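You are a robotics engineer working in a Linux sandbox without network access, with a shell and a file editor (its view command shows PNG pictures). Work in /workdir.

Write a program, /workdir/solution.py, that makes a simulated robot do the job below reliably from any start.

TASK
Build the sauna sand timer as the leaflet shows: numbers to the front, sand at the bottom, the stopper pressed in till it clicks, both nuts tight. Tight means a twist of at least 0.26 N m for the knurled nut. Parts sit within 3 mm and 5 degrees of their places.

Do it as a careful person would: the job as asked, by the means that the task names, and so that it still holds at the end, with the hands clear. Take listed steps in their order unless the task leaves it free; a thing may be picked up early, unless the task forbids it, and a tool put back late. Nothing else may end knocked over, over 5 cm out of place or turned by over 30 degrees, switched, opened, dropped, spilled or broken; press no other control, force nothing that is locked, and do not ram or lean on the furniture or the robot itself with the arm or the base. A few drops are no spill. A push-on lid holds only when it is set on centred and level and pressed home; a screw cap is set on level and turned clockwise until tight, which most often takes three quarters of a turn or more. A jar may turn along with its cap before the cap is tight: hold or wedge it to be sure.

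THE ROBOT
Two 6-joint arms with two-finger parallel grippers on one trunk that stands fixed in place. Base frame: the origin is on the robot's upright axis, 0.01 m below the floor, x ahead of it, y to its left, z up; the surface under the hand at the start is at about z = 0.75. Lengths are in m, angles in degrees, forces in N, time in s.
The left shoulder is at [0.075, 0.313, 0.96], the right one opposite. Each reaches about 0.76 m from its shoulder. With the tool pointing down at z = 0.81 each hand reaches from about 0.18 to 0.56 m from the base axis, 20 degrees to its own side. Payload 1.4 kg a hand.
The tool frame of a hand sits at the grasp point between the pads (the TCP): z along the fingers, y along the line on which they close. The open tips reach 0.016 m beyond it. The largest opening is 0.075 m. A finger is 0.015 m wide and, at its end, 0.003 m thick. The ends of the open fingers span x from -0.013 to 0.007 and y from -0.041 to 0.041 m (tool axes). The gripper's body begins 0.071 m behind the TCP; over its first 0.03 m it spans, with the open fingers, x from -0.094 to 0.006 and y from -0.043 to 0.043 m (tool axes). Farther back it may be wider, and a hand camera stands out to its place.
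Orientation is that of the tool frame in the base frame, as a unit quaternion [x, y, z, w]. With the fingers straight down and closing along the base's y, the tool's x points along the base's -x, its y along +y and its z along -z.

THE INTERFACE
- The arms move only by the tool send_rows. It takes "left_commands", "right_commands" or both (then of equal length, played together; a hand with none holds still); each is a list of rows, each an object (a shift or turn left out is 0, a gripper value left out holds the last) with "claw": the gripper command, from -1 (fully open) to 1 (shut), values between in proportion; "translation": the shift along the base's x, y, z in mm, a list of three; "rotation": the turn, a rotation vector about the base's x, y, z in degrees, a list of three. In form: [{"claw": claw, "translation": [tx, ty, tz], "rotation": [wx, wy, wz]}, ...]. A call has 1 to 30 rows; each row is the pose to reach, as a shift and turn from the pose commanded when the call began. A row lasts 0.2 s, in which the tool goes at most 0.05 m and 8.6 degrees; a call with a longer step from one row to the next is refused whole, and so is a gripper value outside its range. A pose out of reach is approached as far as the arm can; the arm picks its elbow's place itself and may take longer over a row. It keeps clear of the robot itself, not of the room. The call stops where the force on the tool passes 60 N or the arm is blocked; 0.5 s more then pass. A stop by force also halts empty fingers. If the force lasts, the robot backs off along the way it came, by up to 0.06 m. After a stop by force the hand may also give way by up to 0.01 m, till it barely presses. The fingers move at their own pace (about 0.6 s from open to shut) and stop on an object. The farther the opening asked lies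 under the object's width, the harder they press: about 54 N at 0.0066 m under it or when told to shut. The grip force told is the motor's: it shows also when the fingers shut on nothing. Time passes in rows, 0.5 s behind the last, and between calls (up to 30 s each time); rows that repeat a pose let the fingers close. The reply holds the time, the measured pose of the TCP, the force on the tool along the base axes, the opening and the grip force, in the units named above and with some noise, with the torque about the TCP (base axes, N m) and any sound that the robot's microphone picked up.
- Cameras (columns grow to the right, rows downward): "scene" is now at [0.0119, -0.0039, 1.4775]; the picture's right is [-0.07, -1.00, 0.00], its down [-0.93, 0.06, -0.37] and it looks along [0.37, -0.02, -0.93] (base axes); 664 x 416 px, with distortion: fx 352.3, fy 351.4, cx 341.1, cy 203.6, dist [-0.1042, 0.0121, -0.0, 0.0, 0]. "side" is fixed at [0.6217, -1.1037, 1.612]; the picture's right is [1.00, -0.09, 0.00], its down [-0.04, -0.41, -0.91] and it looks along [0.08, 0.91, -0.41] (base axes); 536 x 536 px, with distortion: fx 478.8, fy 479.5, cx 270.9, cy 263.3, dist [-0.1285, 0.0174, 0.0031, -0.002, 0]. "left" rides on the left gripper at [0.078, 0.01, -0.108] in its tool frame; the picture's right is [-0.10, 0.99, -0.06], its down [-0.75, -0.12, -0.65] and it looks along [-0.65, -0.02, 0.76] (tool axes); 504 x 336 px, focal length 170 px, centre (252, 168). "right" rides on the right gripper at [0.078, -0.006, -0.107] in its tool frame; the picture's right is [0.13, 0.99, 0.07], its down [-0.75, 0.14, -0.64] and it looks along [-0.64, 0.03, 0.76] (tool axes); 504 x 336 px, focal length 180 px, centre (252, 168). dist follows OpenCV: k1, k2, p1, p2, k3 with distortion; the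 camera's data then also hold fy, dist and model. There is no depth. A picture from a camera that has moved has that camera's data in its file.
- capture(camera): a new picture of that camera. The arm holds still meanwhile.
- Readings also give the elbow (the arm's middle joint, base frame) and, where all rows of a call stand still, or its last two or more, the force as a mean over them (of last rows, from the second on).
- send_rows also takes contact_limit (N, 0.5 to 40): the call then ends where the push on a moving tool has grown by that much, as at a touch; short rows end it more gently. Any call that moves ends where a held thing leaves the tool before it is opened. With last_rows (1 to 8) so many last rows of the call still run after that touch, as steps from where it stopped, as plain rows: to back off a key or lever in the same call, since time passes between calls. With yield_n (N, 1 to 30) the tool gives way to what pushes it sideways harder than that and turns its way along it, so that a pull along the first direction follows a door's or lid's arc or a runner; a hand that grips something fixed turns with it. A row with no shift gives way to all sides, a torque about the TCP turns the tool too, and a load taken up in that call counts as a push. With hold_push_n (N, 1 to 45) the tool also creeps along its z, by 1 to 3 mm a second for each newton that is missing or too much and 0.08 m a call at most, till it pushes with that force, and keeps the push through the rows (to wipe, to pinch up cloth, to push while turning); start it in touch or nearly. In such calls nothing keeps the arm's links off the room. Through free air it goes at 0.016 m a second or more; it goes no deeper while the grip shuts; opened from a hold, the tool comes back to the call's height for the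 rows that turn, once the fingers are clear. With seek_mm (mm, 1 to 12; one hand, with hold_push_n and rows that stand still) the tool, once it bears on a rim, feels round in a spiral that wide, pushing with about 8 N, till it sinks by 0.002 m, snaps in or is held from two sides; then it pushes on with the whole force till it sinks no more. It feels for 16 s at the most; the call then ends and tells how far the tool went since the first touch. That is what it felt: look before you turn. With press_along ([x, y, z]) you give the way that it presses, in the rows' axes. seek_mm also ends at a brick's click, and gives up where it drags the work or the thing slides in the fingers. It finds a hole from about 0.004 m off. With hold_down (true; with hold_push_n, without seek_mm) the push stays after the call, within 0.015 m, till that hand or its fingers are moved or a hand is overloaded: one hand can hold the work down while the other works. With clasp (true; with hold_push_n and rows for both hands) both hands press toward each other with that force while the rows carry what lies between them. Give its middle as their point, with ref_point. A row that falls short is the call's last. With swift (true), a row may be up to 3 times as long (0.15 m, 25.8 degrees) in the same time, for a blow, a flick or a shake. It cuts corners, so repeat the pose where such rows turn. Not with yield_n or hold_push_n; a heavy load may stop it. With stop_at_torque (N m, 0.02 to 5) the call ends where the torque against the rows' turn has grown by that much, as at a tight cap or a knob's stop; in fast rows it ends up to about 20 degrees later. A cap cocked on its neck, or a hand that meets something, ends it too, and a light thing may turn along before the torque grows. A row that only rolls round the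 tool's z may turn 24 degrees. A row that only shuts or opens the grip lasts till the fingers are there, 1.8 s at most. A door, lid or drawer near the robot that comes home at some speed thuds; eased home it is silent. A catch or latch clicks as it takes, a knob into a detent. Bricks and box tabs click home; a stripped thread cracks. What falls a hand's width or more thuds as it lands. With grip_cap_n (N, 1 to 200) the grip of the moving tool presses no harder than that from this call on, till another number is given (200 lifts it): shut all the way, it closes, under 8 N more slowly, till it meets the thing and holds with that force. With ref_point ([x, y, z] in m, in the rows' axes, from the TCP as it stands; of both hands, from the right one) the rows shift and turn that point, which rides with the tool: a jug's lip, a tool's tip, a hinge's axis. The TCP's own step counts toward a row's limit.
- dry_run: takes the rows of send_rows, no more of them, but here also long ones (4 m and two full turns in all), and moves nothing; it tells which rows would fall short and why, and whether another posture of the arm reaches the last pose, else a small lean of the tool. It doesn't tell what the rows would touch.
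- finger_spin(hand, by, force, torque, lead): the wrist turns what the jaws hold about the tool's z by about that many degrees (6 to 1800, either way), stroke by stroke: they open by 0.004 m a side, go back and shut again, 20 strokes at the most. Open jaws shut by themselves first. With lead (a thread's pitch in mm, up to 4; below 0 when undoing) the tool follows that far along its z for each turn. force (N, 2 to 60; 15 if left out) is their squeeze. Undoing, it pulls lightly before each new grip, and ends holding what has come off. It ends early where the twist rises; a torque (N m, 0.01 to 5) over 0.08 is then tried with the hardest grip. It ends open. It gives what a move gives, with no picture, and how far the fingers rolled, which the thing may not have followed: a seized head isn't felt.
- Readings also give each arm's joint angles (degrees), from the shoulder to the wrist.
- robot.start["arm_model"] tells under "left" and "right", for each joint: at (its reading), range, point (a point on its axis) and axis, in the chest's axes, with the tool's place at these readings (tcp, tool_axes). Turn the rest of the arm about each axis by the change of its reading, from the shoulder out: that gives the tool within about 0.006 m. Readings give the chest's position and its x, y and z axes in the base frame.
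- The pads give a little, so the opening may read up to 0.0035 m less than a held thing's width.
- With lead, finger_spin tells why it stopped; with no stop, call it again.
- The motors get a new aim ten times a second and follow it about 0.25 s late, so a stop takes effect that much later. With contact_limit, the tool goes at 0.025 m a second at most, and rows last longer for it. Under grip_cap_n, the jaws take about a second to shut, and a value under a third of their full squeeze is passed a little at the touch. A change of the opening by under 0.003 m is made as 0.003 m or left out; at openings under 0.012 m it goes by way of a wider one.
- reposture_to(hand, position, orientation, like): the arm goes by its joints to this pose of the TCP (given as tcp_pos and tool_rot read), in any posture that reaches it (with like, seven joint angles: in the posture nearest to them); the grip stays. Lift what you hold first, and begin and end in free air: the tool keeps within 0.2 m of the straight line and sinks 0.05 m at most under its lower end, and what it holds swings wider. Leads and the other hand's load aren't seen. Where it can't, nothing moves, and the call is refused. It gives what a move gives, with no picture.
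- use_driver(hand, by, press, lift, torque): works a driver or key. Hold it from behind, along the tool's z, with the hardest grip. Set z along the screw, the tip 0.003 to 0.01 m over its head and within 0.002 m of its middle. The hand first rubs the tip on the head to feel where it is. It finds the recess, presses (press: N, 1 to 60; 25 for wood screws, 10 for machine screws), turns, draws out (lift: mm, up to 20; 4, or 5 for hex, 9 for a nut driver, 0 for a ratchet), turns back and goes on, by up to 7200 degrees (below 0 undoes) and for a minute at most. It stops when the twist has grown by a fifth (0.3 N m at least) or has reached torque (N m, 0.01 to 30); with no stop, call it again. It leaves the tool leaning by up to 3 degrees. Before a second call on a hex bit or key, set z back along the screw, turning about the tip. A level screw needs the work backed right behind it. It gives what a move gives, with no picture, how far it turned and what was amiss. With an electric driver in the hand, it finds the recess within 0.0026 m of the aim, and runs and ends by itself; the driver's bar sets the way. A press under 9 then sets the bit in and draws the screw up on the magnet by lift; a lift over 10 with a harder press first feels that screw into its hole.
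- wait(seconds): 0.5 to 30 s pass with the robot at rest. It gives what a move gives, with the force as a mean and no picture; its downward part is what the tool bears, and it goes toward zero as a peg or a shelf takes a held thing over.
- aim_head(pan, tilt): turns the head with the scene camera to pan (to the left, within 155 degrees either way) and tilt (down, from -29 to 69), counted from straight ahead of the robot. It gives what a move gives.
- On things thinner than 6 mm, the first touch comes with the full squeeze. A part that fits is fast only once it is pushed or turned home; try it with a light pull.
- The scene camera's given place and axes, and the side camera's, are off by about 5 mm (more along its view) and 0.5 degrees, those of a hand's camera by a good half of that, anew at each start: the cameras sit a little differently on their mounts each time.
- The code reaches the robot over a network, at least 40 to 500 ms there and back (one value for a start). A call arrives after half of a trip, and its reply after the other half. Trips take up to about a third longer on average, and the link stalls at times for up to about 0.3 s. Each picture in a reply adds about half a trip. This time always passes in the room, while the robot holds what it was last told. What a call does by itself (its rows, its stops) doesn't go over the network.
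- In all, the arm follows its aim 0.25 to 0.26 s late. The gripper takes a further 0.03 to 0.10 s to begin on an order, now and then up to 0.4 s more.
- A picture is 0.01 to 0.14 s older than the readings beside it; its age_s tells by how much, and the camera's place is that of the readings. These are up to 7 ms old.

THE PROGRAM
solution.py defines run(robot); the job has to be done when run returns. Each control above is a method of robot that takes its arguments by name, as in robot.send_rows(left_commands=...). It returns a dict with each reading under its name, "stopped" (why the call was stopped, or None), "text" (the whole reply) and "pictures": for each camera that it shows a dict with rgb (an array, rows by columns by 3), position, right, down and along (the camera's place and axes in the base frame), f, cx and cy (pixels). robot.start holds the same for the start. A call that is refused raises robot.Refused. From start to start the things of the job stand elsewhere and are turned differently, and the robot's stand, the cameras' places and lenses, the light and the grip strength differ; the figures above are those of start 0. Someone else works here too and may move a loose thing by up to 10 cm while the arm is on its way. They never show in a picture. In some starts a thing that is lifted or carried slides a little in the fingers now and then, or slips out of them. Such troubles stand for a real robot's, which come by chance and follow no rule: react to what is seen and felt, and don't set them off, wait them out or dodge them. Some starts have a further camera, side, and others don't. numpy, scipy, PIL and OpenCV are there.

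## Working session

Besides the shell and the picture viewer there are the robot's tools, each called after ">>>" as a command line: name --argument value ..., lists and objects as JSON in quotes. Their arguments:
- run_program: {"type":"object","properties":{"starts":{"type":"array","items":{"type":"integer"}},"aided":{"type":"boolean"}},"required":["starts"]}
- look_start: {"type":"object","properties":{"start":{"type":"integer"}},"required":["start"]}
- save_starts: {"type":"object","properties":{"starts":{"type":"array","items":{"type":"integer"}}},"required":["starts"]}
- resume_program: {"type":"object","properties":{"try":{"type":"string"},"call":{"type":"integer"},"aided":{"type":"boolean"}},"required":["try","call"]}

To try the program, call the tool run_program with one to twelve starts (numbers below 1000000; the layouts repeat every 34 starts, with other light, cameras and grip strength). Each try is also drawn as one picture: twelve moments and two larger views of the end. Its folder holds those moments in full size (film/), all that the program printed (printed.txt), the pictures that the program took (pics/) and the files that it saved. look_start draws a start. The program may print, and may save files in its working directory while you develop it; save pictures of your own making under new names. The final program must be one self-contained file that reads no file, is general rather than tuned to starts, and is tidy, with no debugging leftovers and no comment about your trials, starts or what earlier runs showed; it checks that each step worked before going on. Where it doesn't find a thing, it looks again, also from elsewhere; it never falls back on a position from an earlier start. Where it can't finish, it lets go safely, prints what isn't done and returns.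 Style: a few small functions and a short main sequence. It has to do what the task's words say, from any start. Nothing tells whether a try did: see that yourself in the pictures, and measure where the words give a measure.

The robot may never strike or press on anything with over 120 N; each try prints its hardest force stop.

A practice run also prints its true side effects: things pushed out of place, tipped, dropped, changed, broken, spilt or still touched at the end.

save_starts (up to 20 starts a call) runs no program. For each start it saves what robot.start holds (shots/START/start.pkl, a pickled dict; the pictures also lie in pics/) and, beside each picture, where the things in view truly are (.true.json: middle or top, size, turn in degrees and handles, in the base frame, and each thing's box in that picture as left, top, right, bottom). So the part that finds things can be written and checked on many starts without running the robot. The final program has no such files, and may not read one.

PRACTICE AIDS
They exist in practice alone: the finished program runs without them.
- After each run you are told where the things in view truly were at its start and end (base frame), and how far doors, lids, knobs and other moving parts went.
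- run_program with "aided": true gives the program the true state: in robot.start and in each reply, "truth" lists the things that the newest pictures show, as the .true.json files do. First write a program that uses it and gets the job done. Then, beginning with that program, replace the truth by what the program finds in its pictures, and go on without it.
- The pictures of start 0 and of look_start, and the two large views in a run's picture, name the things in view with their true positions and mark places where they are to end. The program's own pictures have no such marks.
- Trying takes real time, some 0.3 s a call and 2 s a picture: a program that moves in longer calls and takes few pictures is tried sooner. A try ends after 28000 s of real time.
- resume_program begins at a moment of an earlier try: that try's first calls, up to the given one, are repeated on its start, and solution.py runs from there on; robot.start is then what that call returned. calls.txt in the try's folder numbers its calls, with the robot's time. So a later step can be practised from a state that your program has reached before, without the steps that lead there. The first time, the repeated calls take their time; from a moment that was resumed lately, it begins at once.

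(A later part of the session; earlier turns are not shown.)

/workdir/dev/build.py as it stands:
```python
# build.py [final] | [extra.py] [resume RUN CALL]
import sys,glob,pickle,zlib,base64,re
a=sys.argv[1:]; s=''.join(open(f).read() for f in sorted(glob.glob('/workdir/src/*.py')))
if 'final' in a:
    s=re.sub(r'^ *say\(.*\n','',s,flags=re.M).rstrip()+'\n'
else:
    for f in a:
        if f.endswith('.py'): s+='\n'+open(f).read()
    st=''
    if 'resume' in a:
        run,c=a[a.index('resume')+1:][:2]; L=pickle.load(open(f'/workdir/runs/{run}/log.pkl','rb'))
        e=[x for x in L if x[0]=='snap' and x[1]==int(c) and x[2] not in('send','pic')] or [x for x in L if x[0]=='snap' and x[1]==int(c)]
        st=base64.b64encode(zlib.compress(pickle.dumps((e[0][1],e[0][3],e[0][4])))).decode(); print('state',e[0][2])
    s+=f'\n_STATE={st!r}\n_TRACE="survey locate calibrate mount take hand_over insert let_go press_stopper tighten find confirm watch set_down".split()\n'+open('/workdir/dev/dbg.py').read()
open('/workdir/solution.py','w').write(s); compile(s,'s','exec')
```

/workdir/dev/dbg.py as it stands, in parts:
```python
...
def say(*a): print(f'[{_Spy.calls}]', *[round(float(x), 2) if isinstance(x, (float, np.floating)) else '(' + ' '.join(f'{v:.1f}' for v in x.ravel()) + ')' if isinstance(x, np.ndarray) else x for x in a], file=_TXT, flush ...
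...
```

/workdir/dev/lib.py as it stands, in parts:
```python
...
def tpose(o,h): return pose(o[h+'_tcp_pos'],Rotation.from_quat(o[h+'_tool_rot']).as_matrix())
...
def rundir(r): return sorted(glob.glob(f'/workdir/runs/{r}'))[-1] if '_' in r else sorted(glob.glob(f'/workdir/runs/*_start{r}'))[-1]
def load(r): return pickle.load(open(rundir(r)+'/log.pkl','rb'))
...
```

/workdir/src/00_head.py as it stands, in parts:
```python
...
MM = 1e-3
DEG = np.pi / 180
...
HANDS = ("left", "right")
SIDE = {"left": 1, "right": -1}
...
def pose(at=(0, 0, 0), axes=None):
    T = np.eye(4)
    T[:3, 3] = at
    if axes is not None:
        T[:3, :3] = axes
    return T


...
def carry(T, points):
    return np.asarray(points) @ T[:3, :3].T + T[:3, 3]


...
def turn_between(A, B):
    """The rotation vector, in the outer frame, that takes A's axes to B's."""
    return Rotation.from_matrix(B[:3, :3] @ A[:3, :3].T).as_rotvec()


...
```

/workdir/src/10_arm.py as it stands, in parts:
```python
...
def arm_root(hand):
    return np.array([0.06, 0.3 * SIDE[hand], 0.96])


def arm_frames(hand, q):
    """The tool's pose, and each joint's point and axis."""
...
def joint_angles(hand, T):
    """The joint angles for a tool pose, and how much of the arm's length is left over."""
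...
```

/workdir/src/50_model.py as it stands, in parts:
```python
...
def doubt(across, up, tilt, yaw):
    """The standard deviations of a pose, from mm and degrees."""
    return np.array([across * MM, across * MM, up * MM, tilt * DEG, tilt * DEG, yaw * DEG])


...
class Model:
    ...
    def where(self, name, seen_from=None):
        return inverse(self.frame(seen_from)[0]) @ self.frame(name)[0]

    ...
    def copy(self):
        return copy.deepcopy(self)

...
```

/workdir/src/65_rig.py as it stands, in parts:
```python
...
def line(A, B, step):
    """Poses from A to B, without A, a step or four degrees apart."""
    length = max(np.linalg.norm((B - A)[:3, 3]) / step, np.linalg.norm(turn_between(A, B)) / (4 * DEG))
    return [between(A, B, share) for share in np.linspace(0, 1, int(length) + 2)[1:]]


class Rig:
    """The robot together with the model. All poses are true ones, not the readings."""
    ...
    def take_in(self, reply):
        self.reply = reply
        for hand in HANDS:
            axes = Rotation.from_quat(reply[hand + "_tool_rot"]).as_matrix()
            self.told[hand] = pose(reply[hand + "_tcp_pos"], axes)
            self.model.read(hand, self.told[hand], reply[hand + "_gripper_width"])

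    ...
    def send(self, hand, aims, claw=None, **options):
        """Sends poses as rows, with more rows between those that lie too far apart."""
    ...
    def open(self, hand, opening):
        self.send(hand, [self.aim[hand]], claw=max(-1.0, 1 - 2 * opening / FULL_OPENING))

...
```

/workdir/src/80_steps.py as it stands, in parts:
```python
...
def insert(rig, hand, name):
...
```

View /workdir/start0/pics/000_scene.png

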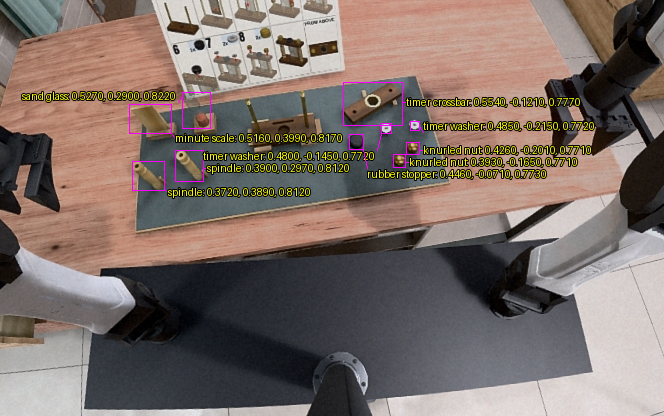

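```bash
cd /workdir/dev; export OMP_NUM_THREADS=1 OPENBLAS_NUM_THREADS=1; cat > /tmp/a.py <<'E'
import sys; sys.path.insert(0,'/workdir/dev')
from lib import *
L=load('012_start28')
aim=None
for i,e in enumerate(L):
    if e[0]=='call' and 90<=e[1]<=105 or e[0]=='call' and 60<=e[1]<=73:
        o=e[4]; q=joint_angles('left',tpose(o,'left'))[0]/DEG
        s=next(x for x in L[i:] if x[0]=='snap'); c=joint_angles('left',s[4]['aim']['left'])[0]/DEG
        print(e[1],e[2][:4],o['clock'],np.round(q,2),o['left_joint angles'],np.round(c-q,2),np.array(o['left_tcp_pos'])*1000)
print(L[5][0], [k for k in L[0][4]])
E
python /tmp/a.py; cat xlib.py | head -60
```

```text
import numpy as np, pickle, time
from scipy.spatial.transform import Rotation as Rot
np.set_printoptions(precision=4,suppress=True,linewidth=160)
LO=np.array([-148,-88,2,-88,2,-118.]); HI=np.array([173,118,175,88,178,118.])
def ik(hand,p,R):
    s=1 if hand=='left' else -1
    w=p-0.1663*R[:,2]-0.044*R[:,0]-[0.06,0.3*s,0.96]
    az=np.arctan2(w[1],w[0]); e=np.array([np.cos(az),np.sin(az),0]); n=np.array([-e[1],e[0],0])
    z=R[:,2]; pitch=np.arctan2(-z[2],z@e); out=np.arcsin(np.clip(z@n,-1,1))
    r=w@e-0.02-0.074*np.cos(pitch); h=w[2]+0.074*np.sin(pitch)
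    a,b=0.264,np.hypot(.245,.06); d=np.hypot(r,h)
    if d>=a+b: return None
    sh=np.arctan2(r,h)-np.arccos((a*a+d*d-b*b)/(2*a*d))
    el=np.pi-np.arccos((a*a+b*b-d*d)/(2*a*b))+np.arctan2(.06,.245)
    wp=pitch-sh-el+np.pi/2
    R0=(Rot.from_euler('z',az)*Rot.from_euler('y',pitch)*Rot.from_euler('z',out)).as_matrix()
    y=R0.T@R[:,1]; roll=np.arctan2(y[2],y[1])
    return np.degrees([-s*az,sh,el,wp,np.pi/2+s*out,-s*roll])
def tool(yaw,pitch,roll=0):
    """pitch: 90 = down, 0 = level"""
    return (Rot.from_euler('z',yaw,degrees=True)*Rot.from_euler('y',90+pitch,degrees=True)*Rot.from_euler('z',roll,degrees=True)).as_matrix()
class Rig:
    def __init__(s,robot):
        s.r=robot; s.last=robot.start; s.log=[]
        s.cmd={h:s.pose(h) for h in('left','right')}
        s.note('start',{},robot.start)
    def note(s,name,kw,o):
        s.log.append((name,kw,dict(o),dict(s.cmd)))
        if 'left_tcp_pos' in o: s.last=o
    def call(s,name,**kw):
        o=getattr(s.r,name)(**kw); s.note(name,kw,o); return o
    def pose(s,h): return np.array(s.last[h+'_tcp_pos']),Rot.from_quat(s.last[h+'_tool_rot']).as_matrix()
    def go(s,h,p=None,R=None,claw=None,step=0.04,hold=0,**kw):
        p0,R0=s.cmd[h]; p=p0 if p is None else np.array(p,float); R=R0 if R is None else R
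        w=np.degrees(Rot.from_matrix(R@R0.T).as_rotvec()); d=p-p0
        n=max(1,int(np.ceil(max(np.linalg.norm(d)/step,np.linalg.norm(w)/8))))
        if n+hold>30:
            s.go(h,p0+d/2,Rot.from_rotvec(np.radians(w/2)).as_matrix()@R0,claw,step); return s.go(h,p,R,claw,step,hold,**kw)
        rows=[dict(translation=list(d*1000*min(1,i/n)),rotation=list(w*min(1,i/n))) for i in range(1,n+1+hold)]
        if claw is not None:
            for r in rows: r['claw']=claw
        s.cmd[h]=(p,R)
        return s.call('send_rows',**{h+'_commands':rows},**kw)
    def save(s,name='log.pkl'): pickle.dump(s.log,open(name,'wb'))
def fk(hand,q):
    s=1 if hand=='left' else -1
    q=np.radians(q); E=lambda a,t:Rot.from_euler(a,t).as_matrix()
    R=E('z',-s*q[0]); p=np.array([.06,.3*s,.96])+R@[.02,0,0]
    R=R@E('y',q[1]); p=p+R@[0,0,.264]
    R=R@E('y',q[2]-np.pi/2); p=p+R@[.245,0,.06]
    R=R@E('y',q[3]); p=p+R@[.074,0,0]
    R=R@E('z',s*(q[4]-np.pi/2))@E('x',-s*q[5])@E('y',np.pi/2)
    return p+R@[.044,0,.1663],RTraceback (most recent call last):
  File "/tmp/a.py", line 7, in <module>
    o=e[4]; q=joint_angles('left',tpose(o,'left'))[0]/DEG
                                  ~~~~~^^^^^^^^^^
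  File "/workdir/dev/lib.py", line 6, in tpose
    def tpose(o,h): return pose(o[h+'_tcp_pos'],Rotation.from_quat(o[h+'_tool_rot']).as_matrix())
                                ~^^^^^^^^^^^^^^
KeyError: 'left_tcp_pos'
```

```bash
cd /workdir/dev; export OMP_NUM_THREADS=1 OPENBLAS_NUM_THREADS=1; sed -i "s/        o=e\[4\]; q=/        if e[2]=='capture': continue\n        o=e[4]; q=/" /tmp/a.py; python /tmp/a.py
```

```text
62 send 120.5 [38.76 30.1  92.74 21.64 92.52  4.89] [38.7, 30.1, 0.0, 92.8, 21.6, 92.4, 4.8] [-0.26  0.77 -1.37 -0.84 -0.38 -0.45] [448.   -7.  884.9]
63 send 121.8 [38.62 30.63 93.26 20.3  92.41  4.74] [38.6, 30.6, 0.0, 93.3, 20.2, 92.4, 4.8] [-0.26  0.73  0.17 -0.85 -0.34 -0.33] [449.9  -7.2 879.8]
66 send 125.0 [38.36 30.89 93.5  19.84 92.09  4.85] [38.3, 30.8, 0.0, 93.6, 19.8, 92.0, 4.9] [-0.24  0.48  0.59 -1.41 -0.17  0.27] [450.8  -6.3 877.1]
67 send 126.2 [38.2  30.65 94.14 18.54 92.74  4.74] [38.2, 30.7, 0.0, 94.0, 18.7, 92.7, 4.7] [-0.08 -0.89  0.27 -0.72  0.07 -0.3 ] [454.3  -4.8 877.7]
68 send 127.5 [38.48 30.81 94.1  18.11 92.07  4.81] [38.5, 30.9, 0.0, 94.0, 18.2, 92.2, 4.8] [ 0.24  0.85  0.31 -0.59 -0.03  0.29] [452.9  -9.3 877.4]
69 send 128.7 [38.33 31.04 94.01 18.33 92.33  5.01] [38.3, 31.0, 0.0, 94.1, 18.2, 92.3, 5.0] [-0.17  0.78  0.74 -1.21  0.32  0.1 ] [453.5  -7.4 875.6]
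70 send 130.0 [38.48 31.32 94.41 17.81 92.09  4.74] [38.5, 31.3, 0.0, 94.4, 17.8, 92.1, 4.7] [ 0.26  0.66  0.57 -1.08  0.56 -0.26] [451.9  -8.4 871.8]
73 send 133.2 [38.63 31.8  95.14 16.56 92.4   5.05] [38.6, 31.8, 0.0, 95.2, 16.6, 92.4, 5.1] [ 0.31  0.49  0.56 -0.91  0.22  0.09] [451.5  -8.9 865.8]
91 send 167.1 [43.65 32.45 65.95 43.39 95.19  9.13] [43.7, 32.4, 0.0, 66.0, 43.3, 95.2, 9.0] [ 0.19  1.06 -1.08  0.17  0.32  0.31] [447.1 -58.1 990.7]
92 send 171.1 [43.66 32.46 65.95 43.25 95.2   8.98] [43.7, 32.5, 0.0, 65.8, 43.3, 95.2, 9.0] [ 0.18  1.05 -1.08  0.31  0.31  0.46] [447.5 -58.4 990.9]
95 send 174.4 [43.63 33.4  65.31 43.73 95.19  9.32] [43.6, 33.4, 0.0, 65.3, 43.8, 95.2, 9.3] [ 0.21  1.   -1.11  0.13  0.29  0.18] [448.1 -59.  985.7]
96 send 175.6 [43.68 33.34 66.58 41.92 95.07  9.2 ] [43.7, 33.3, 0.0, 66.6, 41.9, 95.2, 9.3] [ 0.35  1.02  0.02 -0.21  0.49  0.31] [449.4 -61.2 981.7]
99 send 178.8 [43.83 33.9  66.61 41.82 95.28  9.22] [43.8, 33.9, 0.0, 66.6, 41.9, 95.3, 9.3] [ 0.28  0.53  0.36 -0.41  0.42  0.28] [449.2 -62.1 976.7]
100 send 180.0 [43.54 33.85 66.53 41.93 95.53  9.46] [43.5, 33.8, 0.0, 66.6, 41.9, 95.5, 9.4] [-0.15 -1.23  1.03 -0.99  0.2   0.09] [451.3 -59.6 977.5]
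101 send 181.3 [43.83 33.81 66.66 41.76 95.13  9.39] [43.8, 33.8, 0.0, 66.7, 41.7, 95.1, 9.4] [ 0.2  -1.42  1.6  -1.48 -0.24 -0.38] [448.8 -62.6 977.3]
102 send 182.6 [43.54 33.5  67.46 40.93 95.2   9.41] [43.5, 33.6, 0.0, 67.3, 41.1, 95.2, 9.4] [-0.1  -1.13  1.29 -1.12  0.46 -0.4 ] [450.9 -60.6 976.6]
103 send 183.8 [43.87 33.18 68.1  40.37 95.56  9.33] [43.9, 33.1, 0.0, 68.3, 40.2, 95.6, 9.3] [ 0.13 -0.81  1.15 -1.02  0.1  -0.32] [449.4 -61.8 976.6]
call ['stopped', 'text', 'clock', 'left_tcp_pos', 'left_tool_rot', 'left_ft_force', 'left_ft_torque', 'left_gripper_width', 'left_finger_force', 'left_joint angles', 'left_elbow', 'right_tcp_pos', 'right_tool_rot', 'right_ft_force', 'right_ft_torque', 'right_gripper_width', 'right_finger_force', 'right_joint angles', 'right_elbow', 'chest position', 'chest axes', 'head pan, tilt', 'truth', 'pictures', 'arm_model']
```

```bash
cd /workdir; cat > dev/m2.py <<'E'
def run(robot):
    rig = Rig(robot); rng=np.random.default_rng(0); out=[]
    base={'left':np.array([-30,33,66,42,95,9.])*DEG,'right':np.array([-25,20,85,10,110,-20.])*DEG}
    for h in HANDS: rig.send(h,[arm_frames(h,q)[0] for q in np.linspace(rig.model.joints[h],base[h],12)[1:]])
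    def go(tag,offs):
        kw={}
        for h in HANDS:
            P=[arm_frames(h,base[h]+np.array(o)*DEG)[0] for o in offs]; s=rig.aim[h]
            kw[h+'_commands']=[{"translation":((T-s)[:3,3]/MM).tolist(),"rotation":(turn_between(s,T)/DEG).tolist()} for T in P]; rig.aim[h]=P[-1]
        rig.take_in(robot.send_rows(**kw)); note(tag,offs[-1])
    def note(tag,o): out.append((tag,np.array(o),{h:(rig.model.joints[h]-base[h])/DEG for h in HANDS},{h:rig.told[h] for h in HANDS}))
    E=np.eye(6)
    for j in range(6):
        for i in range(7):
            t=E[j]*rng.uniform(-.3,.3); go(f'single{j}',[t-2.2*E[j],t-2.2*E[j],t])
            if i==6:
                for k in range(2): rig.take_in(robot.wait(seconds=2)); note(f'wait{j}',t)
    for i in range(8):
        t=rng.uniform(-.3,.3,6); go('all',[t-2.2,t-2.2,t])
    for i in range(8):
        t=rng.uniform(-.3,.3,6); go('allslow',[t-2.2,t-2.2,t-1.5,t-.7,t])
    w=np.array([0,0,0,1,1,1.]); t0=t.copy()
    for i in range(8):
        t=t0+w*rng.uniform(-.3,.3,6); go('wrist',[t-2.2*w,t-2.2*w,t,t])
    for i in range(16):
        t=t+.08; go('stair',[t])
    for i in range(8):
        t=t+.3*E[1]; go('j2',[t])
    pickle.dump((base,out),open('out.pkl','wb'))
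E
python dev/build.py dev/m2.py
```

```text
(no output)
```

>>> run_program --starts '[28,29]' --aided true

```text
start 28: the program ran to its end; ended at 117 s after 59 calls; force stops 0; side effects: none; picture: runs/013_start28/film.png
truly, at the start (base frame, m): minute scale middle [0.522, 0.269, 0.808], turned -91.0 degrees; sand glass middle [0.517, 0.164, 0.813], turned -154.0 degrees; spindle middle [0.4, 0.273, 0.804], turned -122.0 degrees; spindle middle [0.384, 0.189, 0.804], turned -145.0 degrees; timer crossbar middle [0.499, -0.237, 0.77], turned 105.0 degrees; timer washer middle [0.414, -0.243, 0.766], turned -67.0 degrees; timer washer middle [0.41, -0.308, 0.766], turned 87.0 degrees; rubber stopper middle [0.353, -0.109, 0.767], turned 134.0 degrees; knurled nut middle [0.34, -0.256, 0.764], turned -21.0 degrees; knurled nut middle [0.306, -0.313, 0.764], turned -179.0 degrees; timer base middle [0.455, -0.015, 0.826], turned -93.0 degrees; sand timer kit board middle [0.423, -0.014, 0.764], turned -93.0 degrees
truly, at the end (base frame, m): minute scale middle [0.522, 0.269, 0.808], turned -91.0 degrees; sand glass middle [0.517, 0.164, 0.813], turned -154.0 degrees; spindle middle [0.4, 0.273, 0.804], turned -122.0 degrees; spindle middle [0.384, 0.189, 0.804], turned -145.0 degrees; timer crossbar middle [0.499, -0.237, 0.77], turned 105.0 degrees; timer washer middle [0.414, -0.243, 0.766], turned -67.0 degrees; timer washer middle [0.41, -0.308, 0.766], turned 87.0 degrees; rubber stopper middle [0.353, -0.109, 0.767], turned 134.0 degrees; knurled nut middle [0.34, -0.256, 0.764], turned -21.0 degrees; knurled nut middle [0.306, -0.313, 0.764], turned -179.0 degrees; water jug middle [0.505, 1.014, 0.917], turned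 -73.0 degrees
ine 1348, in run
    t=rng.uniform(-.3,.3,6); go('all',[t-2.2,t-2.2,t])
                             ~~^^^^^^^^^^^^^^^^^^^^^^^
  File "solution.py", line 1339, in go
    rig.take_in(robot.send_rows(**kw)); note(tag,offs[-1])
                ~~~~~~~~~~~~~~~^^^^^^
  File "solution.py", line 1373, in f
    o = getattr(s.r, n)(**kw); _Spy.calls += 1
           ~~~~~~~~~~~~^^
Refused: row 1 steps farther than a row can; nothing moved

start 29: the program ran to its end; ended at 91 s after 59 calls; force stops 0; side effects: none; picture: runs/013_start29/film.png
truly, at the start (base frame, m): minute scale middle [0.56, 0.296, 0.799], turned -93.0 degrees; sand glass middle [0.553, 0.194, 0.804], turned 150.0 degrees; spindle middle [0.422, 0.316, 0.794], turned 42.0 degrees; spindle middle [0.404, 0.207, 0.794], turned 136.0 degrees; timer crossbar middle [0.545, -0.206, 0.762], turned -60.0 degrees; timer washer middle [0.447, -0.202, 0.757], turned -79.0 degrees; timer washer middle [0.445, -0.268, 0.757], turned 115.0 degrees; rubber stopper middle [0.418, -0.076, 0.759], turned 150.0 degrees; knurled nut middle [0.362, -0.173, 0.756], turned -134.0 degrees; knurled nut middle [0.326, -0.28, 0.756], turned 142.0 degrees; timer base middle [0.49, 0.02, 0.816], turned -93.0 degrees; sand timer kit board middle [0.46, 0.022, 0.756], turned -93.0 degrees
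truly, at the end (base frame, m): minute scale middle [0.56, 0.296, 0.799], turned -93.0 degrees; sand glass middle [0.553, 0.194, 0.804], turned 150.0 degrees; spindle middle [0.422, 0.316, 0.794], turned 42.0 degrees; spindle middle [0.404, 0.207, 0.794], turned 136.0 degrees; timer crossbar middle [0.545, -0.206, 0.762], turned -60.0 degrees; timer washer middle [0.447, -0.202, 0.757], turned -79.0 degrees; timer washer middle [0.445, -0.268, 0.757], turned 115.0 degrees; rubber stopper middle [0.418, -0.076, 0.759], turned 150.0 degrees; knurled nut middle [0.362, -0.173, 0.756], turned -134.0 degrees; knurled nut middle [0.326, -0.28, 0.756], turned 142.0 degrees
ine 1348, in run
    t=rng.uniform(-.3,.3,6); go('all',[t-2.2,t-2.2,t])
                             ~~^^^^^^^^^^^^^^^^^^^^^^^
  File "solution.py", line 1339, in go
    rig.take_in(robot.send_rows(**kw)); note(tag,offs[-1])
                ~~~~~~~~~~~~~~~^^^^^^
  File "solution.py", line 1373, in f
    o = getattr(s.r, n)(**kw); _Spy.calls += 1
           ~~~~~~~~~~~~^^
Refused: row 1 steps farther than a row can; nothing moved
```

```bash
cd /workdir; sed -i "s/go('all',\[t-2.2,t-2.2,t\])/go('all',[t-1.8,t-1.8,t])/; s/\[t-2.2,t-2.2,t-1.5,t-.7,t\]/[t-1.8,t-1.8,t-1.2,t-.6,t]/" dev/m2.py; python dev/build.py dev/m2.py
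cat > /tmp/a.py <<'E'
import sys; sys.path.insert(0,'/workdir/dev')
from lib import *
np.set_printoptions(precision=2,suppress=True,linewidth=200)
for r in sys.argv[1:]:
  base,out=pickle.load(open(rundir(r)+'/out.pkl','rb'))
  for h in HANDS:
    print('==',r,h)
    for j in range(6):
        rows=[o for o in out if o[0] in(f'single{j}',f'wait{j}')]
        T,pts,ax=arm_frames(h,base[h]); d=np.cross(ax[j],T[:3,3]-pts[j])
        P=np.array([o[3][h][:3,3] for o in rows]); a=(P-P.mean(0))@d/(d@d)/DEG
        rest=(P-P.mean(0))-np.outer(a*DEG,d)
        e=np.array([o[1][j]-o[2][h][j] for o in rows]); e2=np.array([o[1][j] for o in rows])-a; e2+=e.mean()-e2.mean()
        print(j+1,e2 if j<5 else e,'other mm',np.linalg.norm(rest,axis=1)*1000)
    for tag in('all','allslow','wrist'):
        rows=[o for o in out if o[0]==tag]; e=np.array([o[1]-o[2][h] for o in rows])
        p=np.array([(arm_frames(h,base[h]+o[1]*DEG)[0]-o[3][h])[:3,3]*1000 for o in rows])
        print(tag,e.mean(0),e.std(0),p.std(0))
    if h=='left':
      for tag in('stair','j2'):
        rows=[o for o in out if o[0]==tag]; print(tag); print(np.array([o[2][h]-rows[0][2][h] for o in rows]).T)
E
```

```text
(no output)
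```

>>> run_program --starts '[28]' --aided true

```text
start 28: the program ran to its end; ended at 187 s after 104 calls; force stops 0; side effects: none; picture: runs/014_start28/film.png
truly, at the start (base frame, m): minute scale middle [0.522, 0.269, 0.808], turned -91.0 degrees; sand glass middle [0.517, 0.164, 0.813], turned -154.0 degrees; spindle middle [0.4, 0.273, 0.804], turned -122.0 degrees; spindle middle [0.384, 0.189, 0.804], turned -145.0 degrees; timer crossbar middle [0.499, -0.237, 0.77], turned 105.0 degrees; timer washer middle [0.414, -0.243, 0.766], turned -67.0 degrees; timer washer middle [0.41, -0.308, 0.766], turned 87.0 degrees; rubber stopper middle [0.353, -0.109, 0.767], turned 134.0 degrees; knurled nut middle [0.34, -0.256, 0.764], turned -21.0 degrees; knurled nut middle [0.306, -0.313, 0.764], turned -179.0 degrees; timer base middle [0.455, -0.015, 0.826], turned -93.0 degrees; sand timer kit board middle [0.423, -0.014, 0.764], turned -93.0 degrees
truly, at the end (base frame, m): minute scale middle [0.522, 0.269, 0.808], turned -91.0 degrees; sand glass middle [0.517, 0.164, 0.813], turned -154.0 degrees; spindle middle [0.4, 0.273, 0.804], turned -122.0 degrees; spindle middle [0.384, 0.189, 0.804], turned -145.0 degrees; timer crossbar middle [0.499, -0.237, 0.77], turned 105.0 degrees; timer washer middle [0.414, -0.243, 0.766], turned -67.0 degrees; timer washer middle [0.41, -0.308, 0.766], turned 87.0 degrees; rubber stopper middle [0.353, -0.109, 0.767], turned 134.0 degrees; knurled nut middle [0.34, -0.256, 0.764], turned -21.0 degrees; knurled nut middle [0.306, -0.313, 0.764], turned -179.0 degrees
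```

```bash
cd /workdir/dev; python /tmp/a.py 28
```

```text
== 28 left
1 [0.45 0.48 0.34 0.33 0.33 0.23 0.27 0.27 0.27] other mm [0.75 0.57 0.69 0.49 0.31 0.36 0.8  0.77 0.77]
2 [0.45 0.46 0.65 0.6  0.53 1.03 0.48 0.54 0.54] other mm [0.49 0.17 0.86 0.46 0.43 0.95 0.53 0.37 0.37]
3 [0.88 0.37 0.46 0.95 0.79 0.71 0.86 0.83 0.83] other mm [1.13 0.98 0.47 0.38 0.69 1.43 1.16 0.85 0.85]
4 [ 0.92  1.39  0.47  0.37  0.15 -0.16 -0.06 -0.06 -0.06] other mm [2.49 2.53 0.88 0.34 1.26 1.22 1.04 1.15 1.15]
5 [0.55 0.23 0.56 0.28 0.44 0.49 0.28 0.36 0.36] other mm [0.52 0.46 0.84 1.2  0.01 0.71 0.72 0.72 0.72]
6 [0.54 0.27 0.29 0.6  0.39 0.35 0.38 0.34 0.34] other mm [0.48 0.56 0.63 0.25 0.38 0.08 0.37 0.36 0.36]
all [0.37 0.54 0.31 0.27 0.28 0.3 ] [0.16 0.17 0.85 0.4  0.25 0.16] [1.67 1.14 4.93]
allslow [0.26 0.6  0.36 0.43 0.41 0.31] [0.08 0.17 0.34 0.18 0.14 0.1 ] [0.62 0.78 2.4 ]
wrist [ 0.1   0.62 -0.18  0.32  0.27  0.35] [0.07 0.19 0.16 0.29 0.2  0.14] [1.   0.67 1.08]
stair
[[ 0.    0.01  0.12  0.13  0.18  0.39  0.42  0.58  0.61  0.65  0.71  0.78  0.93  0.95  1.1   1.1 ]
 [ 0.   -0.01  0.14  0.1   0.08  0.14  0.23  0.19  0.23  0.39  0.43  0.48  0.54  0.56  0.56  0.86]
 [ 0.   -0.01 -0.12 -0.01 -0.    0.23  0.52  0.82  1.    1.1   1.15  1.47  1.43  1.47  1.47  1.52]
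 [ 0.    0.02  0.32  0.25  0.31  0.26  0.24  0.1   0.02  0.15  0.17  0.49  0.57  0.66  0.67  0.9 ]
 [ 0.    0.01  0.32  0.32  0.19  0.4   0.47  0.73  0.7   0.74  0.8   1.12  1.34  1.21  1.3   1.14]
 [ 0.    0.01  0.26  0.26  0.2   0.46  0.45  0.64  0.81  0.76  0.81  1.    1.08  0.99  1.12  1.51]]
j2
[[ 0.   -0.01  0.03  0.08  0.1   0.1   0.13  0.06]
 [ 0.    0.09  0.66  0.99  1.54  1.79  1.78  2.37]
 [ 0.    0.11  0.15 -0.13 -0.22 -0.09 -0.02 -0.15]
 [ 0.   -0.09  0.04  0.23  0.38  0.34  0.28  0.45]
 [ 0.    0.01  0.1   0.06  0.14  0.23  0.24  0.05]
 [ 0.   -0.01 -0.08 -0.   -0.05  0.06  0.08  0.02]]
== 28 right
1 [ 0.16  0.1   0.27  0.26  0.19  0.09 -0.07 -0.08 -0.08] other mm [0.75 0.61 0.82 0.19 0.4  0.26 0.29 0.37 0.37]
2 [1.04 0.88 1.14 0.96 0.54 0.92 0.6  0.61 0.61] other mm [0.7  0.65 0.39 1.3  0.55 0.26 0.13 0.3  0.3 ]
3 [0.35 0.37 0.3  0.5  0.42 0.44 0.46 0.4  0.4 ] other mm [0.69 0.31 0.11 0.74 0.92 0.29 0.17 0.42 0.42]
4 [0.71 0.96 0.74 0.85 0.88 0.54 0.42 0.47 0.47] other mm [0.95 0.38 0.5  0.56 0.29 0.61 0.25 0.13 0.13]
5 [ 0.37  0.41  0.23  0.2   0.14  0.8  -0.04  0.25  0.25] other mm [0.41 0.18 0.28 0.5  0.49 0.65 0.17 0.42 0.42]
6 [0.25 0.3  0.41 0.23 0.29 0.45 0.44 0.45 0.45] other mm [0.24 0.43 0.74 0.42 0.48 0.58 0.29 0.36 0.36]
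all [0.16 0.95 0.09 0.69 0.31 0.35] [0.2  0.16 0.36 0.34 0.14 0.13] [0.85 1.57 2.38]
allslow [0.17 0.57 0.42 0.6  0.41 0.36] [0.14 0.19 0.2  0.22 0.14 0.09] [0.5  1.27 1.85]
wrist [-0.03  0.57 -0.03  0.54  0.35  0.3 ] [0.06 0.04 0.09 0.2  0.13 0.12] [0.37 0.37 0.69]
```

```bash
cd /workdir/dev; cat > /tmp/b.py <<'E'
import sys; sys.path.insert(0,'/workdir/dev')
from lib import *
np.set_printoptions(precision=2,suppress=True,linewidth=200)
L=load('014_start28'); C=[e for e in L if e[0]=='call' and 'left_tcp_pos' in e[4]]
for h in HANDS:
    A=np.array([joint_angles(h,tpose(e[4],h))[0]/DEG for e in C]); B=np.array([np.delete(e[4][h+'_joint angles'],2) for e in C])
    E=np.array([e[4][h+'_elbow'] for e in C])-arm_root(h); q1=-SIDE[h]*np.arctan2(E[:,1],E[:,0])/DEG; q2=np.arctan2(np.hypot(E[:,0],E[:,1])-.02,E[:,2])/DEG
    print(h,'tcp-joints',(A-B).mean(0),(A-B).std(0),'tcp-elbow',(A[:,0]-q1).std(),(A[:,1]-q2).std(),'joint-elbow',(B[:,0]-q1).std(),(B[:,1]-q2).std(), 'len',np.hypot(np.hypot(E[:,0],E[:,1])-.02,E[:,2]).std()*1000)
    if h=='left':
        for e,a,b,x,y in list(zip(C,A,B,q1,q2)):
            if 30<=e[1]<=41 or e[1]>80: print(e[1],e[2][:4],a,b,np.array([x,y]),np.array(e[4][h+'_tcp_pos'])*1000)
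E
python /tmp/b.py
```

```text
left tcp-joints [ 0.01  0.    0.   -0.    0.01  0.01] [0.04 0.06 0.11 0.1  0.07 0.06] tcp-elbow 0.09306333634930683 0.07412472182272707 joint-elbow 0.09840457145810604 0.06939853010089135 len 0.3516382670002754
30 send [-30.    33.12  65.2   42.02  94.89   9.08] [-30.   33.   65.4  41.8  94.9   9.1] [-30.   33.1] [519.9 573.9 992.3]
31 send [-29.93  32.99  65.48  41.61  94.87   9.07] [-29.9  33.   65.6  41.6  94.9   9.1] [-30.   33.1] [520.7 573.6 992.5]
32 send [-29.98  32.88  66.1   41.74  94.84   9.09] [-30.   32.9  66.   41.8  94.9   9. ] [-29.99  32.94] [518.3 572.6 989.2]
33 send [-30.05  32.92  66.3   41.5   94.8    9.03] [-30.1  33.   66.2  41.6  94.8   9. ] [-30.05  33.08] [518.2 573.2 988.1]
34 send [-29.92  33.02  66.3   41.49  95.01   9.09] [-30.   32.9  66.5  41.3  94.9   9.1] [-30.    32.96] [518.6 572.7 987.2]
35 send [-30.07  32.96  66.39  42.08  94.91   9.04] [-30.1  32.9  66.5  42.   94.8   9. ] [-30.    32.96] [515.8 572.4 985.9]
36 send [-30.05  32.91  66.47  41.92  94.92   9.09] [-30.1  32.9  66.5  41.9  94.9   9. ] [-30.    32.96] [516.2 572.4 986.2]
37 wait [-30.04  32.94  66.46  41.91  94.93   9.1 ] [-30.1  32.9  66.5  41.9  94.9   9. ] [-30.    32.96] [516.3 572.4 986.1]
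38 wait [-30.04  32.94  66.46  41.91  94.93   9.1 ] [-30.1  32.9  66.5  41.9  94.9   9. ] [-30.    32.96] [516.3 572.4 986.1]
39 send [-30.03  32.93  66.42  42.    94.67   9.04] [-30.   32.9  66.4  42.   94.7   9. ] [-30.    32.96] [516.5 571.6 986.1]
40 send [-30.15  32.9   66.54  41.82  94.57   8.95] [-30.1  32.9  66.5  41.9  94.7   9. ] [-30.18  32.82] [516.3 572.5 986.1]
41 send [-30.03  32.97  66.33  42.18  94.64   8.91] [-30.   32.9  66.4  42.1  94.7   9. ] [-30.01  32.92] [516.2 571.4 986. ]
81 send [-29.87  32.61  65.96  42.06  95.08   8.62] [-29.9  32.6  65.9  42.1  95.    8.7] [-29.88  32.73] [517.5 572.1 991.9]
82 send [-29.85  32.6   65.95  42.08  95.08   8.63] [-29.9  32.6  66.   42.   95.1   8.6] [-29.88  32.73] [517.5 572.  992. ]
83 send [-29.74  32.75  65.84  42.38  95.39   8.87] [-29.8  32.7  65.9  42.3  95.3   8.8] [-29.88  32.73] [517.1 571.4 990.8]
84 send [-29.74  32.71  65.95  42.31  95.4    8.88] [-29.8  32.7  66.   42.3  95.3   8.9] [-29.88  32.73] [517.  571.3 990.6]
85 send [-29.69  32.69  65.95  42.37  95.27   8.82] [-29.7  32.7  66.   42.3  95.3   8.8] [-29.57  32.69] [517.2 570.5 990.6]
86 send [-29.48  32.75  66.19  42.32  95.48   9.08] [-29.5  32.8  66.2  42.3  95.6   9.1] [-29.38  32.78] [517.5 568.9 988.7]
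87 send [-29.45  32.84  66.48  42.3   95.54   9.07] [-29.5  32.8  66.6  42.2  95.5   9. ] [-29.38  32.78] [516.8 568.4 986.1]
88 send [-29.29  32.8   66.77  42.16  95.8    9.26] [-29.3  32.8  66.7  42.2  95.8   9.3] [-29.38  32.78] [516.8 567.4 984.9]
89 send [-29.25  32.84  66.96  42.08  95.77   9.42] [-29.2  32.9  66.8  42.2  95.8   9.4] [-29.18  32.96] [516.8 566.8 983.5]
90 send [-29.22  33.    67.05  42.21  95.82   9.38] [-29.2  32.9  67.2  42.1  95.8   9.4] [-29.18  32.96] [516.2 566.3 981.2]
91 send [-29.16  33.04  67.1   42.24  95.88   9.43] [-29.2  32.9  67.3  42.1  95.8   9.4] [-29.18  32.96] [516.2 565.8 980.5]
92 send [-29.09  33.09  67.43  42.55  96.2    9.61] [-29.1  33.1  67.4  42.6  96.2   9.6] [-29.08  33.22] [514.1 564.8 977.4]
93 send [-28.93  33.16  67.39  42.63  96.41   9.7 ] [-29.   33.2  67.4  42.6  96.3   9.6] [-29.08  33.22] [514.4 564.  977. ]
94 send [-28.92  33.17  67.43  42.72  96.29   9.61] [-28.9  33.2  67.3  42.8  96.3   9.6] [-29.08  33.22] [514.2 563.4 976.4]
95 send [-28.76  33.17  67.42  42.74  96.38   9.74] [-28.8  33.2  67.3  42.8  96.3   9.7] [-28.75  33.12] [514.8 562.3 976.4]
96 send [-28.76  33.47  67.47  42.96  96.22  10.12] [-28.7  33.5  67.4  43.   96.3  10.1] [-28.89  33.47] [514.4 561.2 973. ]
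97 send [-28.71  33.67  67.37  43.09  96.29  10.17] [-28.7  33.7  67.4  43.1  96.3  10.1] [-28.71  33.62] [514.5 560.9 971.7]
98 send [-28.72  33.76  67.48  42.99  96.3   10.16] [-28.7  33.8  67.4  43.1  96.3  10.1] [-28.72  33.78] [514.4 561.  970.4]
99 send [-28.68  34.33  67.52  43.13  96.39  10.09] [-28.7  34.4  67.3  43.3  96.4  10.1] [-28.66  34.28] [513.9 560.7 964.9]
100 send [-28.63  34.66  67.24  43.32  96.35  10.17] [-28.6  34.6  67.3  43.2  96.4  10.1] [-28.49  34.55] [514.5 560.3 963.4]
101 send [-28.61  35.21  67.15  43.47  96.42  10.12] [-28.6  35.1  67.3  43.4  96.4  10.1] [-28.52  35.13] [514.3 560.2 958.9]
102 send [-28.61  35.46  67.28  43.43  96.51  10.23] [-28.7  35.5  67.3  43.4  96.3  10.1] [-28.62  35.43] [513.9 560.2 956. ]
103 send [-28.58  35.46  67.35  43.37  96.53  10.25] [-28.6  35.5  67.3  43.4  96.3  10.1] [-28.62  35.43] [514.  560.  955.7]
104 send [-28.65  36.04  67.22  43.54  96.33  10.19] [-28.6  36.   67.2  43.5  96.3  10.1] [-28.58  35.95] [513.7 560.  951. ]
right tcp-joints [-0.    0.    0.01 -0.01  0.    0.  ] [0.04 0.04 0.07 0.07 0.07 0.05] tcp-elbow 0.15554431412697783 0.0847060490769 joint-elbow 0.14992231666497258 0.08327119744590877 len 0.285960924406764
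```

```bash
cd /workdir/dev; cat > /tmp/b.py <<'E'
import sys; sys.path.insert(0,'/workdir/dev')
from lib import *
np.set_printoptions(precision=2,suppress=True,linewidth=200)
L=load('014_start28'); C=[e for e in L if e[0]=='call' and 'left_tcp_pos' in e[4]]
base,out=pickle.load(open(rundir('014_start28')+'/out.pkl','rb')); C=C[-len(out):]
W,H=1500,150; im=np.full((H*6,W,3),255,np.uint8)
for k,h in enumerate(HANDS):
    E=[];Tq=[];Q=[]
    for e,o in zip(C,out):
        q=np.delete(e[4][h+'_joint angles'],2)*DEG; T,p,a=arm_frames(h,q)
        tau=-(np.cross(a,T[:3,3]-p)@e[4][h+'_ft_force']+a@e[4][h+'_ft_torque'])
        E.append(o[1]-(q-base[h])/DEG); Tq.append(tau/np.array([80,80,80,10,10,10])/DEG)
    E=np.array(E);Tq=np.array(Tq)
    for j in range(6):
        print(h,j+1,np.polyfit(E[:,j],Tq[:,j],1),np.corrcoef(E[:,j],Tq[:,j])[0,1].round(2))
        x=(np.arange(len(E))*7+k*750+10)
        for v in(-1,0,1): cv2.line(im,(k*750,j*H+75-40*v),(k*750+730,j*H+75-40*v),(200,200,200) if v else (0,0,0))
        for y,c in((E,(255,0,0)),(Tq,(0,0,255))): cv2.polylines(im,[np.column_stack([x,j*H+75-40*y[:,j]]).astype(np.int32)],False,c,1,cv2.LINE_AA)
    last=None
    for i,o in enumerate(out):
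        if o[0]!=last and 'wait' not in o[0]: cv2.line(im,(i*7+k*750+7,0),(i*7+k*750+7,900),(0,160,0)); cv2.putText(im,o[0][-7:],(i*7+k*750+8,12),0,.4,(0,0,0))
        last=o[0]
cv2.imwrite('/workdir/pics/a.png',im)
E
python /tmp/b.py
```

```text
left 1 [0.2  0.04] 0.16
left 2 [ 0.22 -0.06] 0.26
left 3 [ 0.03 -0.08] 0.04
left 4 [ 0.98 -0.89] 0.15
left 5 [ 0.13 -0.21] 0.05
left 6 [0.25 0.07] 0.27
right 1 [0.06 0.06] 0.04
right 2 [0.16 0.01] 0.18
right 3 [0.34 0.  ] 0.32
right 4 [ 0.96 -0.4 ] 0.3
right 5 [ 0.22 -0.28] 0.06
right 6 [0.32 0.06] 0.42
```

View /workdir/pics/a.png

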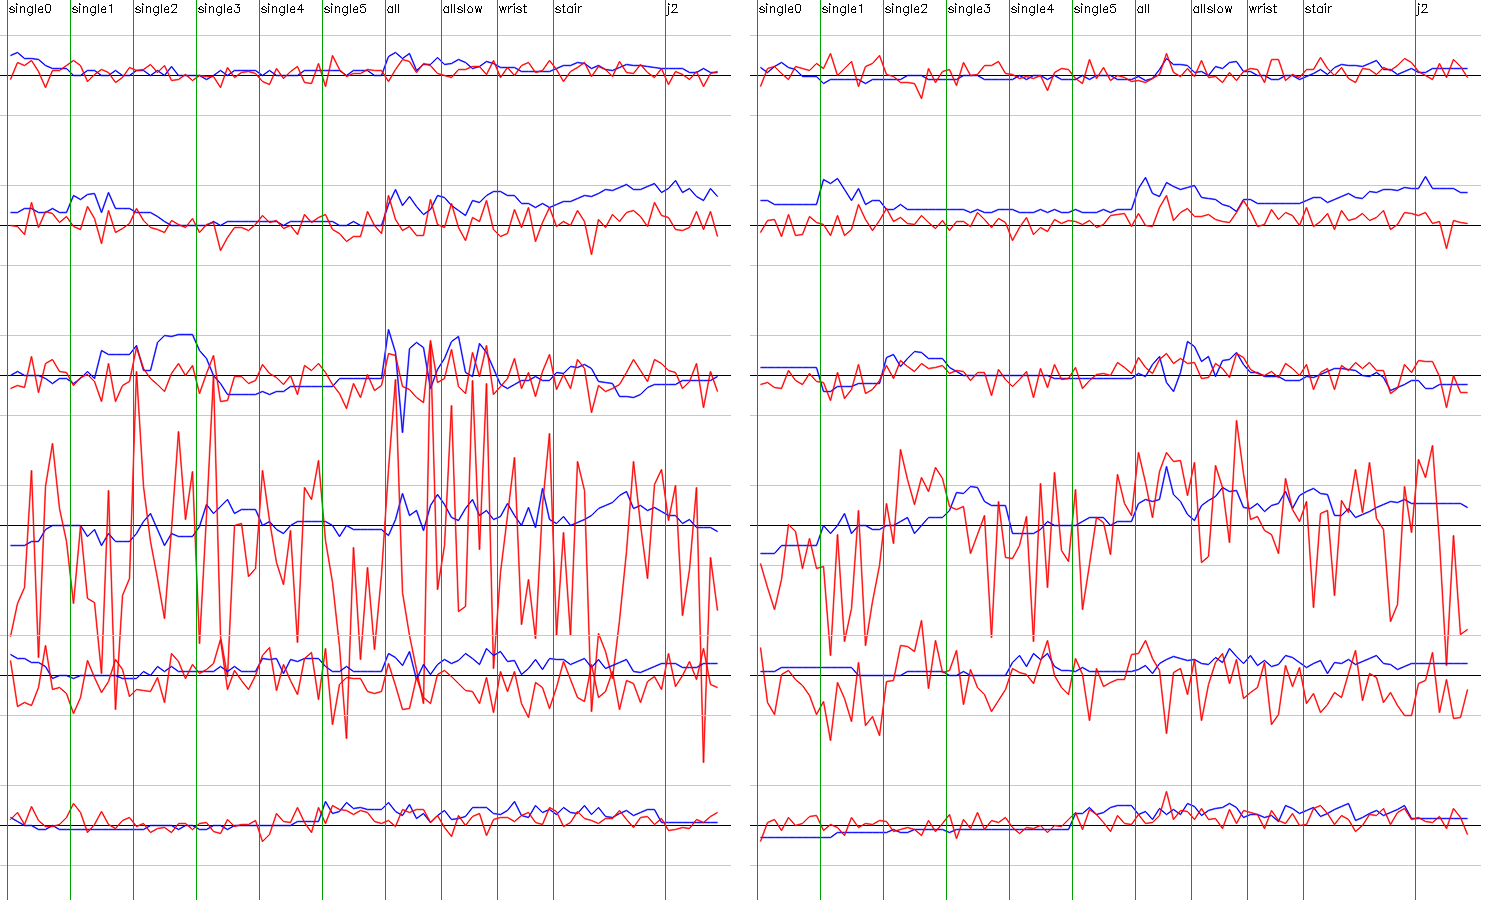

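```bash
cd /workdir; cat > dev/m2.py <<'E'
LEAD=np.array([.12,.45,.25,.25,.2,.2])*DEG
JUMP=np.array([.13,.25,.25,.17,.14,.14])*DEG
def jac(h,q,p):
    T,pts,ax=arm_frames(h,q); x=carry(T,p); return np.vstack([np.cross(ax,x-pts).T,ax.T])
SUB=[np.array(s,bool) for s in itertools.product((0,1),repeat=6)]
def run(robot):
    rig = Rig(robot); rng=np.random.default_rng(0); out=[]; m=rig.model
    base={'left':np.array([-30,33,66,42,95,9.])*DEG,'right':np.array([-25,20,85,10,110,-20.])*DEG}
    cmd=dict(base); way={h:np.zeros(6) for h in HANDS}
    for h in HANDS: rig.send(h,[arm_frames(h,q)[0] for q in np.linspace(m.joints[h],base[h],12)[1:]])
    def go(paths):
        kw={}
        for h in paths:
            P=[arm_frames(h,q)[0] for q in paths[h]]; s=rig.aim[h]; cmd[h]=paths[h][-1]
            kw[h+'_commands']=[{"translation":((T-s)[:3,3]/MM).tolist(),"rotation":(turn_between(s,T)/DEG).tolist()} for T in P]; rig.aim[h]=P[-1]
        rig.take_in(robot.send_rows(**kw))
    tip=np.array([.05,0,.068])
    for trial in range(14):
        goal={h:pose(rng.uniform(-.012,.012,3))@arm_frames(h,base[h])[0] for h in HANDS}; hist={h:[] for h in HANDS}; done=set()
        for it in range(14):
            paths={}
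            for h in HANDS:
                if h in done: continue
                T=rig.told[h]; J=jac(h,m.joints[h],tip); miss=np.append(carry(goal[h],tip)-carry(T,tip),turn_between(T,goal[h]))
                W=np.diag(1/doubt(.4,2.5,.7,1.)); W[:2,2]=-J[:2,1]/J[2,1]*W[0,0]
                A,b=W@J,W@miss; lat=np.linalg.norm(b[:2])*.4
                if lat<.5 and np.abs(b[2:]).max()<1.3: done.add(h); hist[h].append(f'{lat:.1f} ok'); continue
                best=(1e9,)
                for s in SUB[1:]:
                    d=np.linalg.lstsq(A*s,b,rcond=None)[0]; cost=((A@d-b)**2).sum()+((A*s*JUMP)**2).sum()
                    if cost<best[0]: best=(cost,s,d)
                _,s,d=best; w=np.where(s,np.sign(d),way[h]); c0=cmd[h]+LEAD*(w-way[h]); way[h]=w
                d=s*w*np.maximum(np.abs(d)*.85,.1*DEG)
                paths[h]=[c0,c0+d/2,c0+d]; hist[h].append(f'{lat:.1f}:'+''.join(str(j+1) for j in range(6) if s[j]))
            if not paths: break
            go(paths)
        q0=dict(m.joints); E=np.eye(6)[1]
        go({h:[cmd[h]+E*(LEAD[1]*(1-way[h][1])+a*DEG) for a in(.2,.5,.8,1.1,1.4)] for h in HANDS})
        for h in HANDS:
            way[h][1]=1; v=jac(h,q0[h],tip)[:3,1]; d=carry(rig.told[h],tip)-carry(goal[h],tip)
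            say(h,*hist[h],'plunge',(d-v*d[2]/v[2])[:2]/MM,d[2]/MM)
E
python dev/build.py dev/m2.py
```

```text
(no output)
```

>>> run_program --starts '[28,29]' --aided true

```text
start 28: the program ran to its end; ended at 323 s after 191 calls; force stops 0; side effects: none; picture: runs/015_start28/film.png
truly, at the start (base frame, m): minute scale middle [0.522, 0.269, 0.808], turned -91.0 degrees; sand glass middle [0.517, 0.164, 0.813], turned -154.0 degrees; spindle middle [0.4, 0.273, 0.804], turned -122.0 degrees; spindle middle [0.384, 0.189, 0.804], turned -145.0 degrees; timer crossbar middle [0.499, -0.237, 0.77], turned 105.0 degrees; timer washer middle [0.414, -0.243, 0.766], turned -67.0 degrees; timer washer middle [0.41, -0.308, 0.766], turned 87.0 degrees; rubber stopper middle [0.353, -0.109, 0.767], turned 134.0 degrees; knurled nut middle [0.34, -0.256, 0.764], turned -21.0 degrees; knurled nut middle [0.306, -0.313, 0.764], turned -179.0 degrees; timer base middle [0.455, -0.015, 0.826], turned -93.0 degrees; sand timer kit board middle [0.423, -0.014, 0.764], turned -93.0 degrees
truly, at the end (base frame, m): minute scale middle [0.522, 0.269, 0.808], turned -91.0 degrees; sand glass middle [0.517, 0.164, 0.813], turned -154.0 degrees; spindle middle [0.4, 0.273, 0.804], turned -122.0 degrees; spindle middle [0.384, 0.189, 0.804], turned -145.0 degrees; timer crossbar middle [0.499, -0.237, 0.77], turned 105.0 degrees; timer washer middle [0.414, -0.243, 0.766], turned -67.0 degrees; timer washer middle [0.41, -0.308, 0.766], turned 87.0 degrees; rubber stopper middle [0.353, -0.109, 0.767], turned 134.0 degrees; knurled nut middle [0.34, -0.256, 0.764], turned -21.0 degrees; knurled nut middle [0.306, -0.313, 0.764],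 turned -179.0 degrees

start 29: the program ran to its end; ended at 257 s after 208 calls; force stops 0; side effects: none; picture: runs/015_start29/film.png
truly, at the start (base frame, m): minute scale middle [0.56, 0.296, 0.799], turned -93.0 degrees; sand glass middle [0.553, 0.194, 0.804], turned 150.0 degrees; spindle middle [0.422, 0.316, 0.794], turned 42.0 degrees; spindle middle [0.404, 0.207, 0.794], turned 136.0 degrees; timer crossbar middle [0.545, -0.206, 0.762], turned -60.0 degrees; timer washer middle [0.447, -0.202, 0.757], turned -79.0 degrees; timer washer middle [0.445, -0.268, 0.757], turned 115.0 degrees; rubber stopper middle [0.418, -0.076, 0.759], turned 150.0 degrees; knurled nut middle [0.362, -0.173, 0.756], turned -134.0 degrees; knurled nut middle [0.326, -0.28, 0.756], turned 142.0 degrees; timer base middle [0.49, 0.02, 0.816], turned -93.0 degrees; sand timer kit board middle [0.46, 0.022, 0.756], turned -93.0 degrees
truly, at the end (base frame, m): minute scale middle [0.56, 0.296, 0.799], turned -93.0 degrees; sand glass middle [0.553, 0.194, 0.804], turned 150.0 degrees; spindle middle [0.422, 0.316, 0.794], turned 42.0 degrees; spindle middle [0.404, 0.207, 0.794], turned 136.0 degrees; timer crossbar middle [0.545, -0.206, 0.762], turned -60.0 degrees; timer washer middle [0.447, -0.202, 0.757], turned -79.0 degrees; timer washer middle [0.445, -0.268, 0.757], turned 115.0 degrees; rubber stopper middle [0.418, -0.076, 0.759], turned 150.0 degrees; knurled nut middle [0.362, -0.173, 0.756], turned -134.0 degrees; knurled nut middle [0.326, -0.28, 0.756], turned 142.0 degrees
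```

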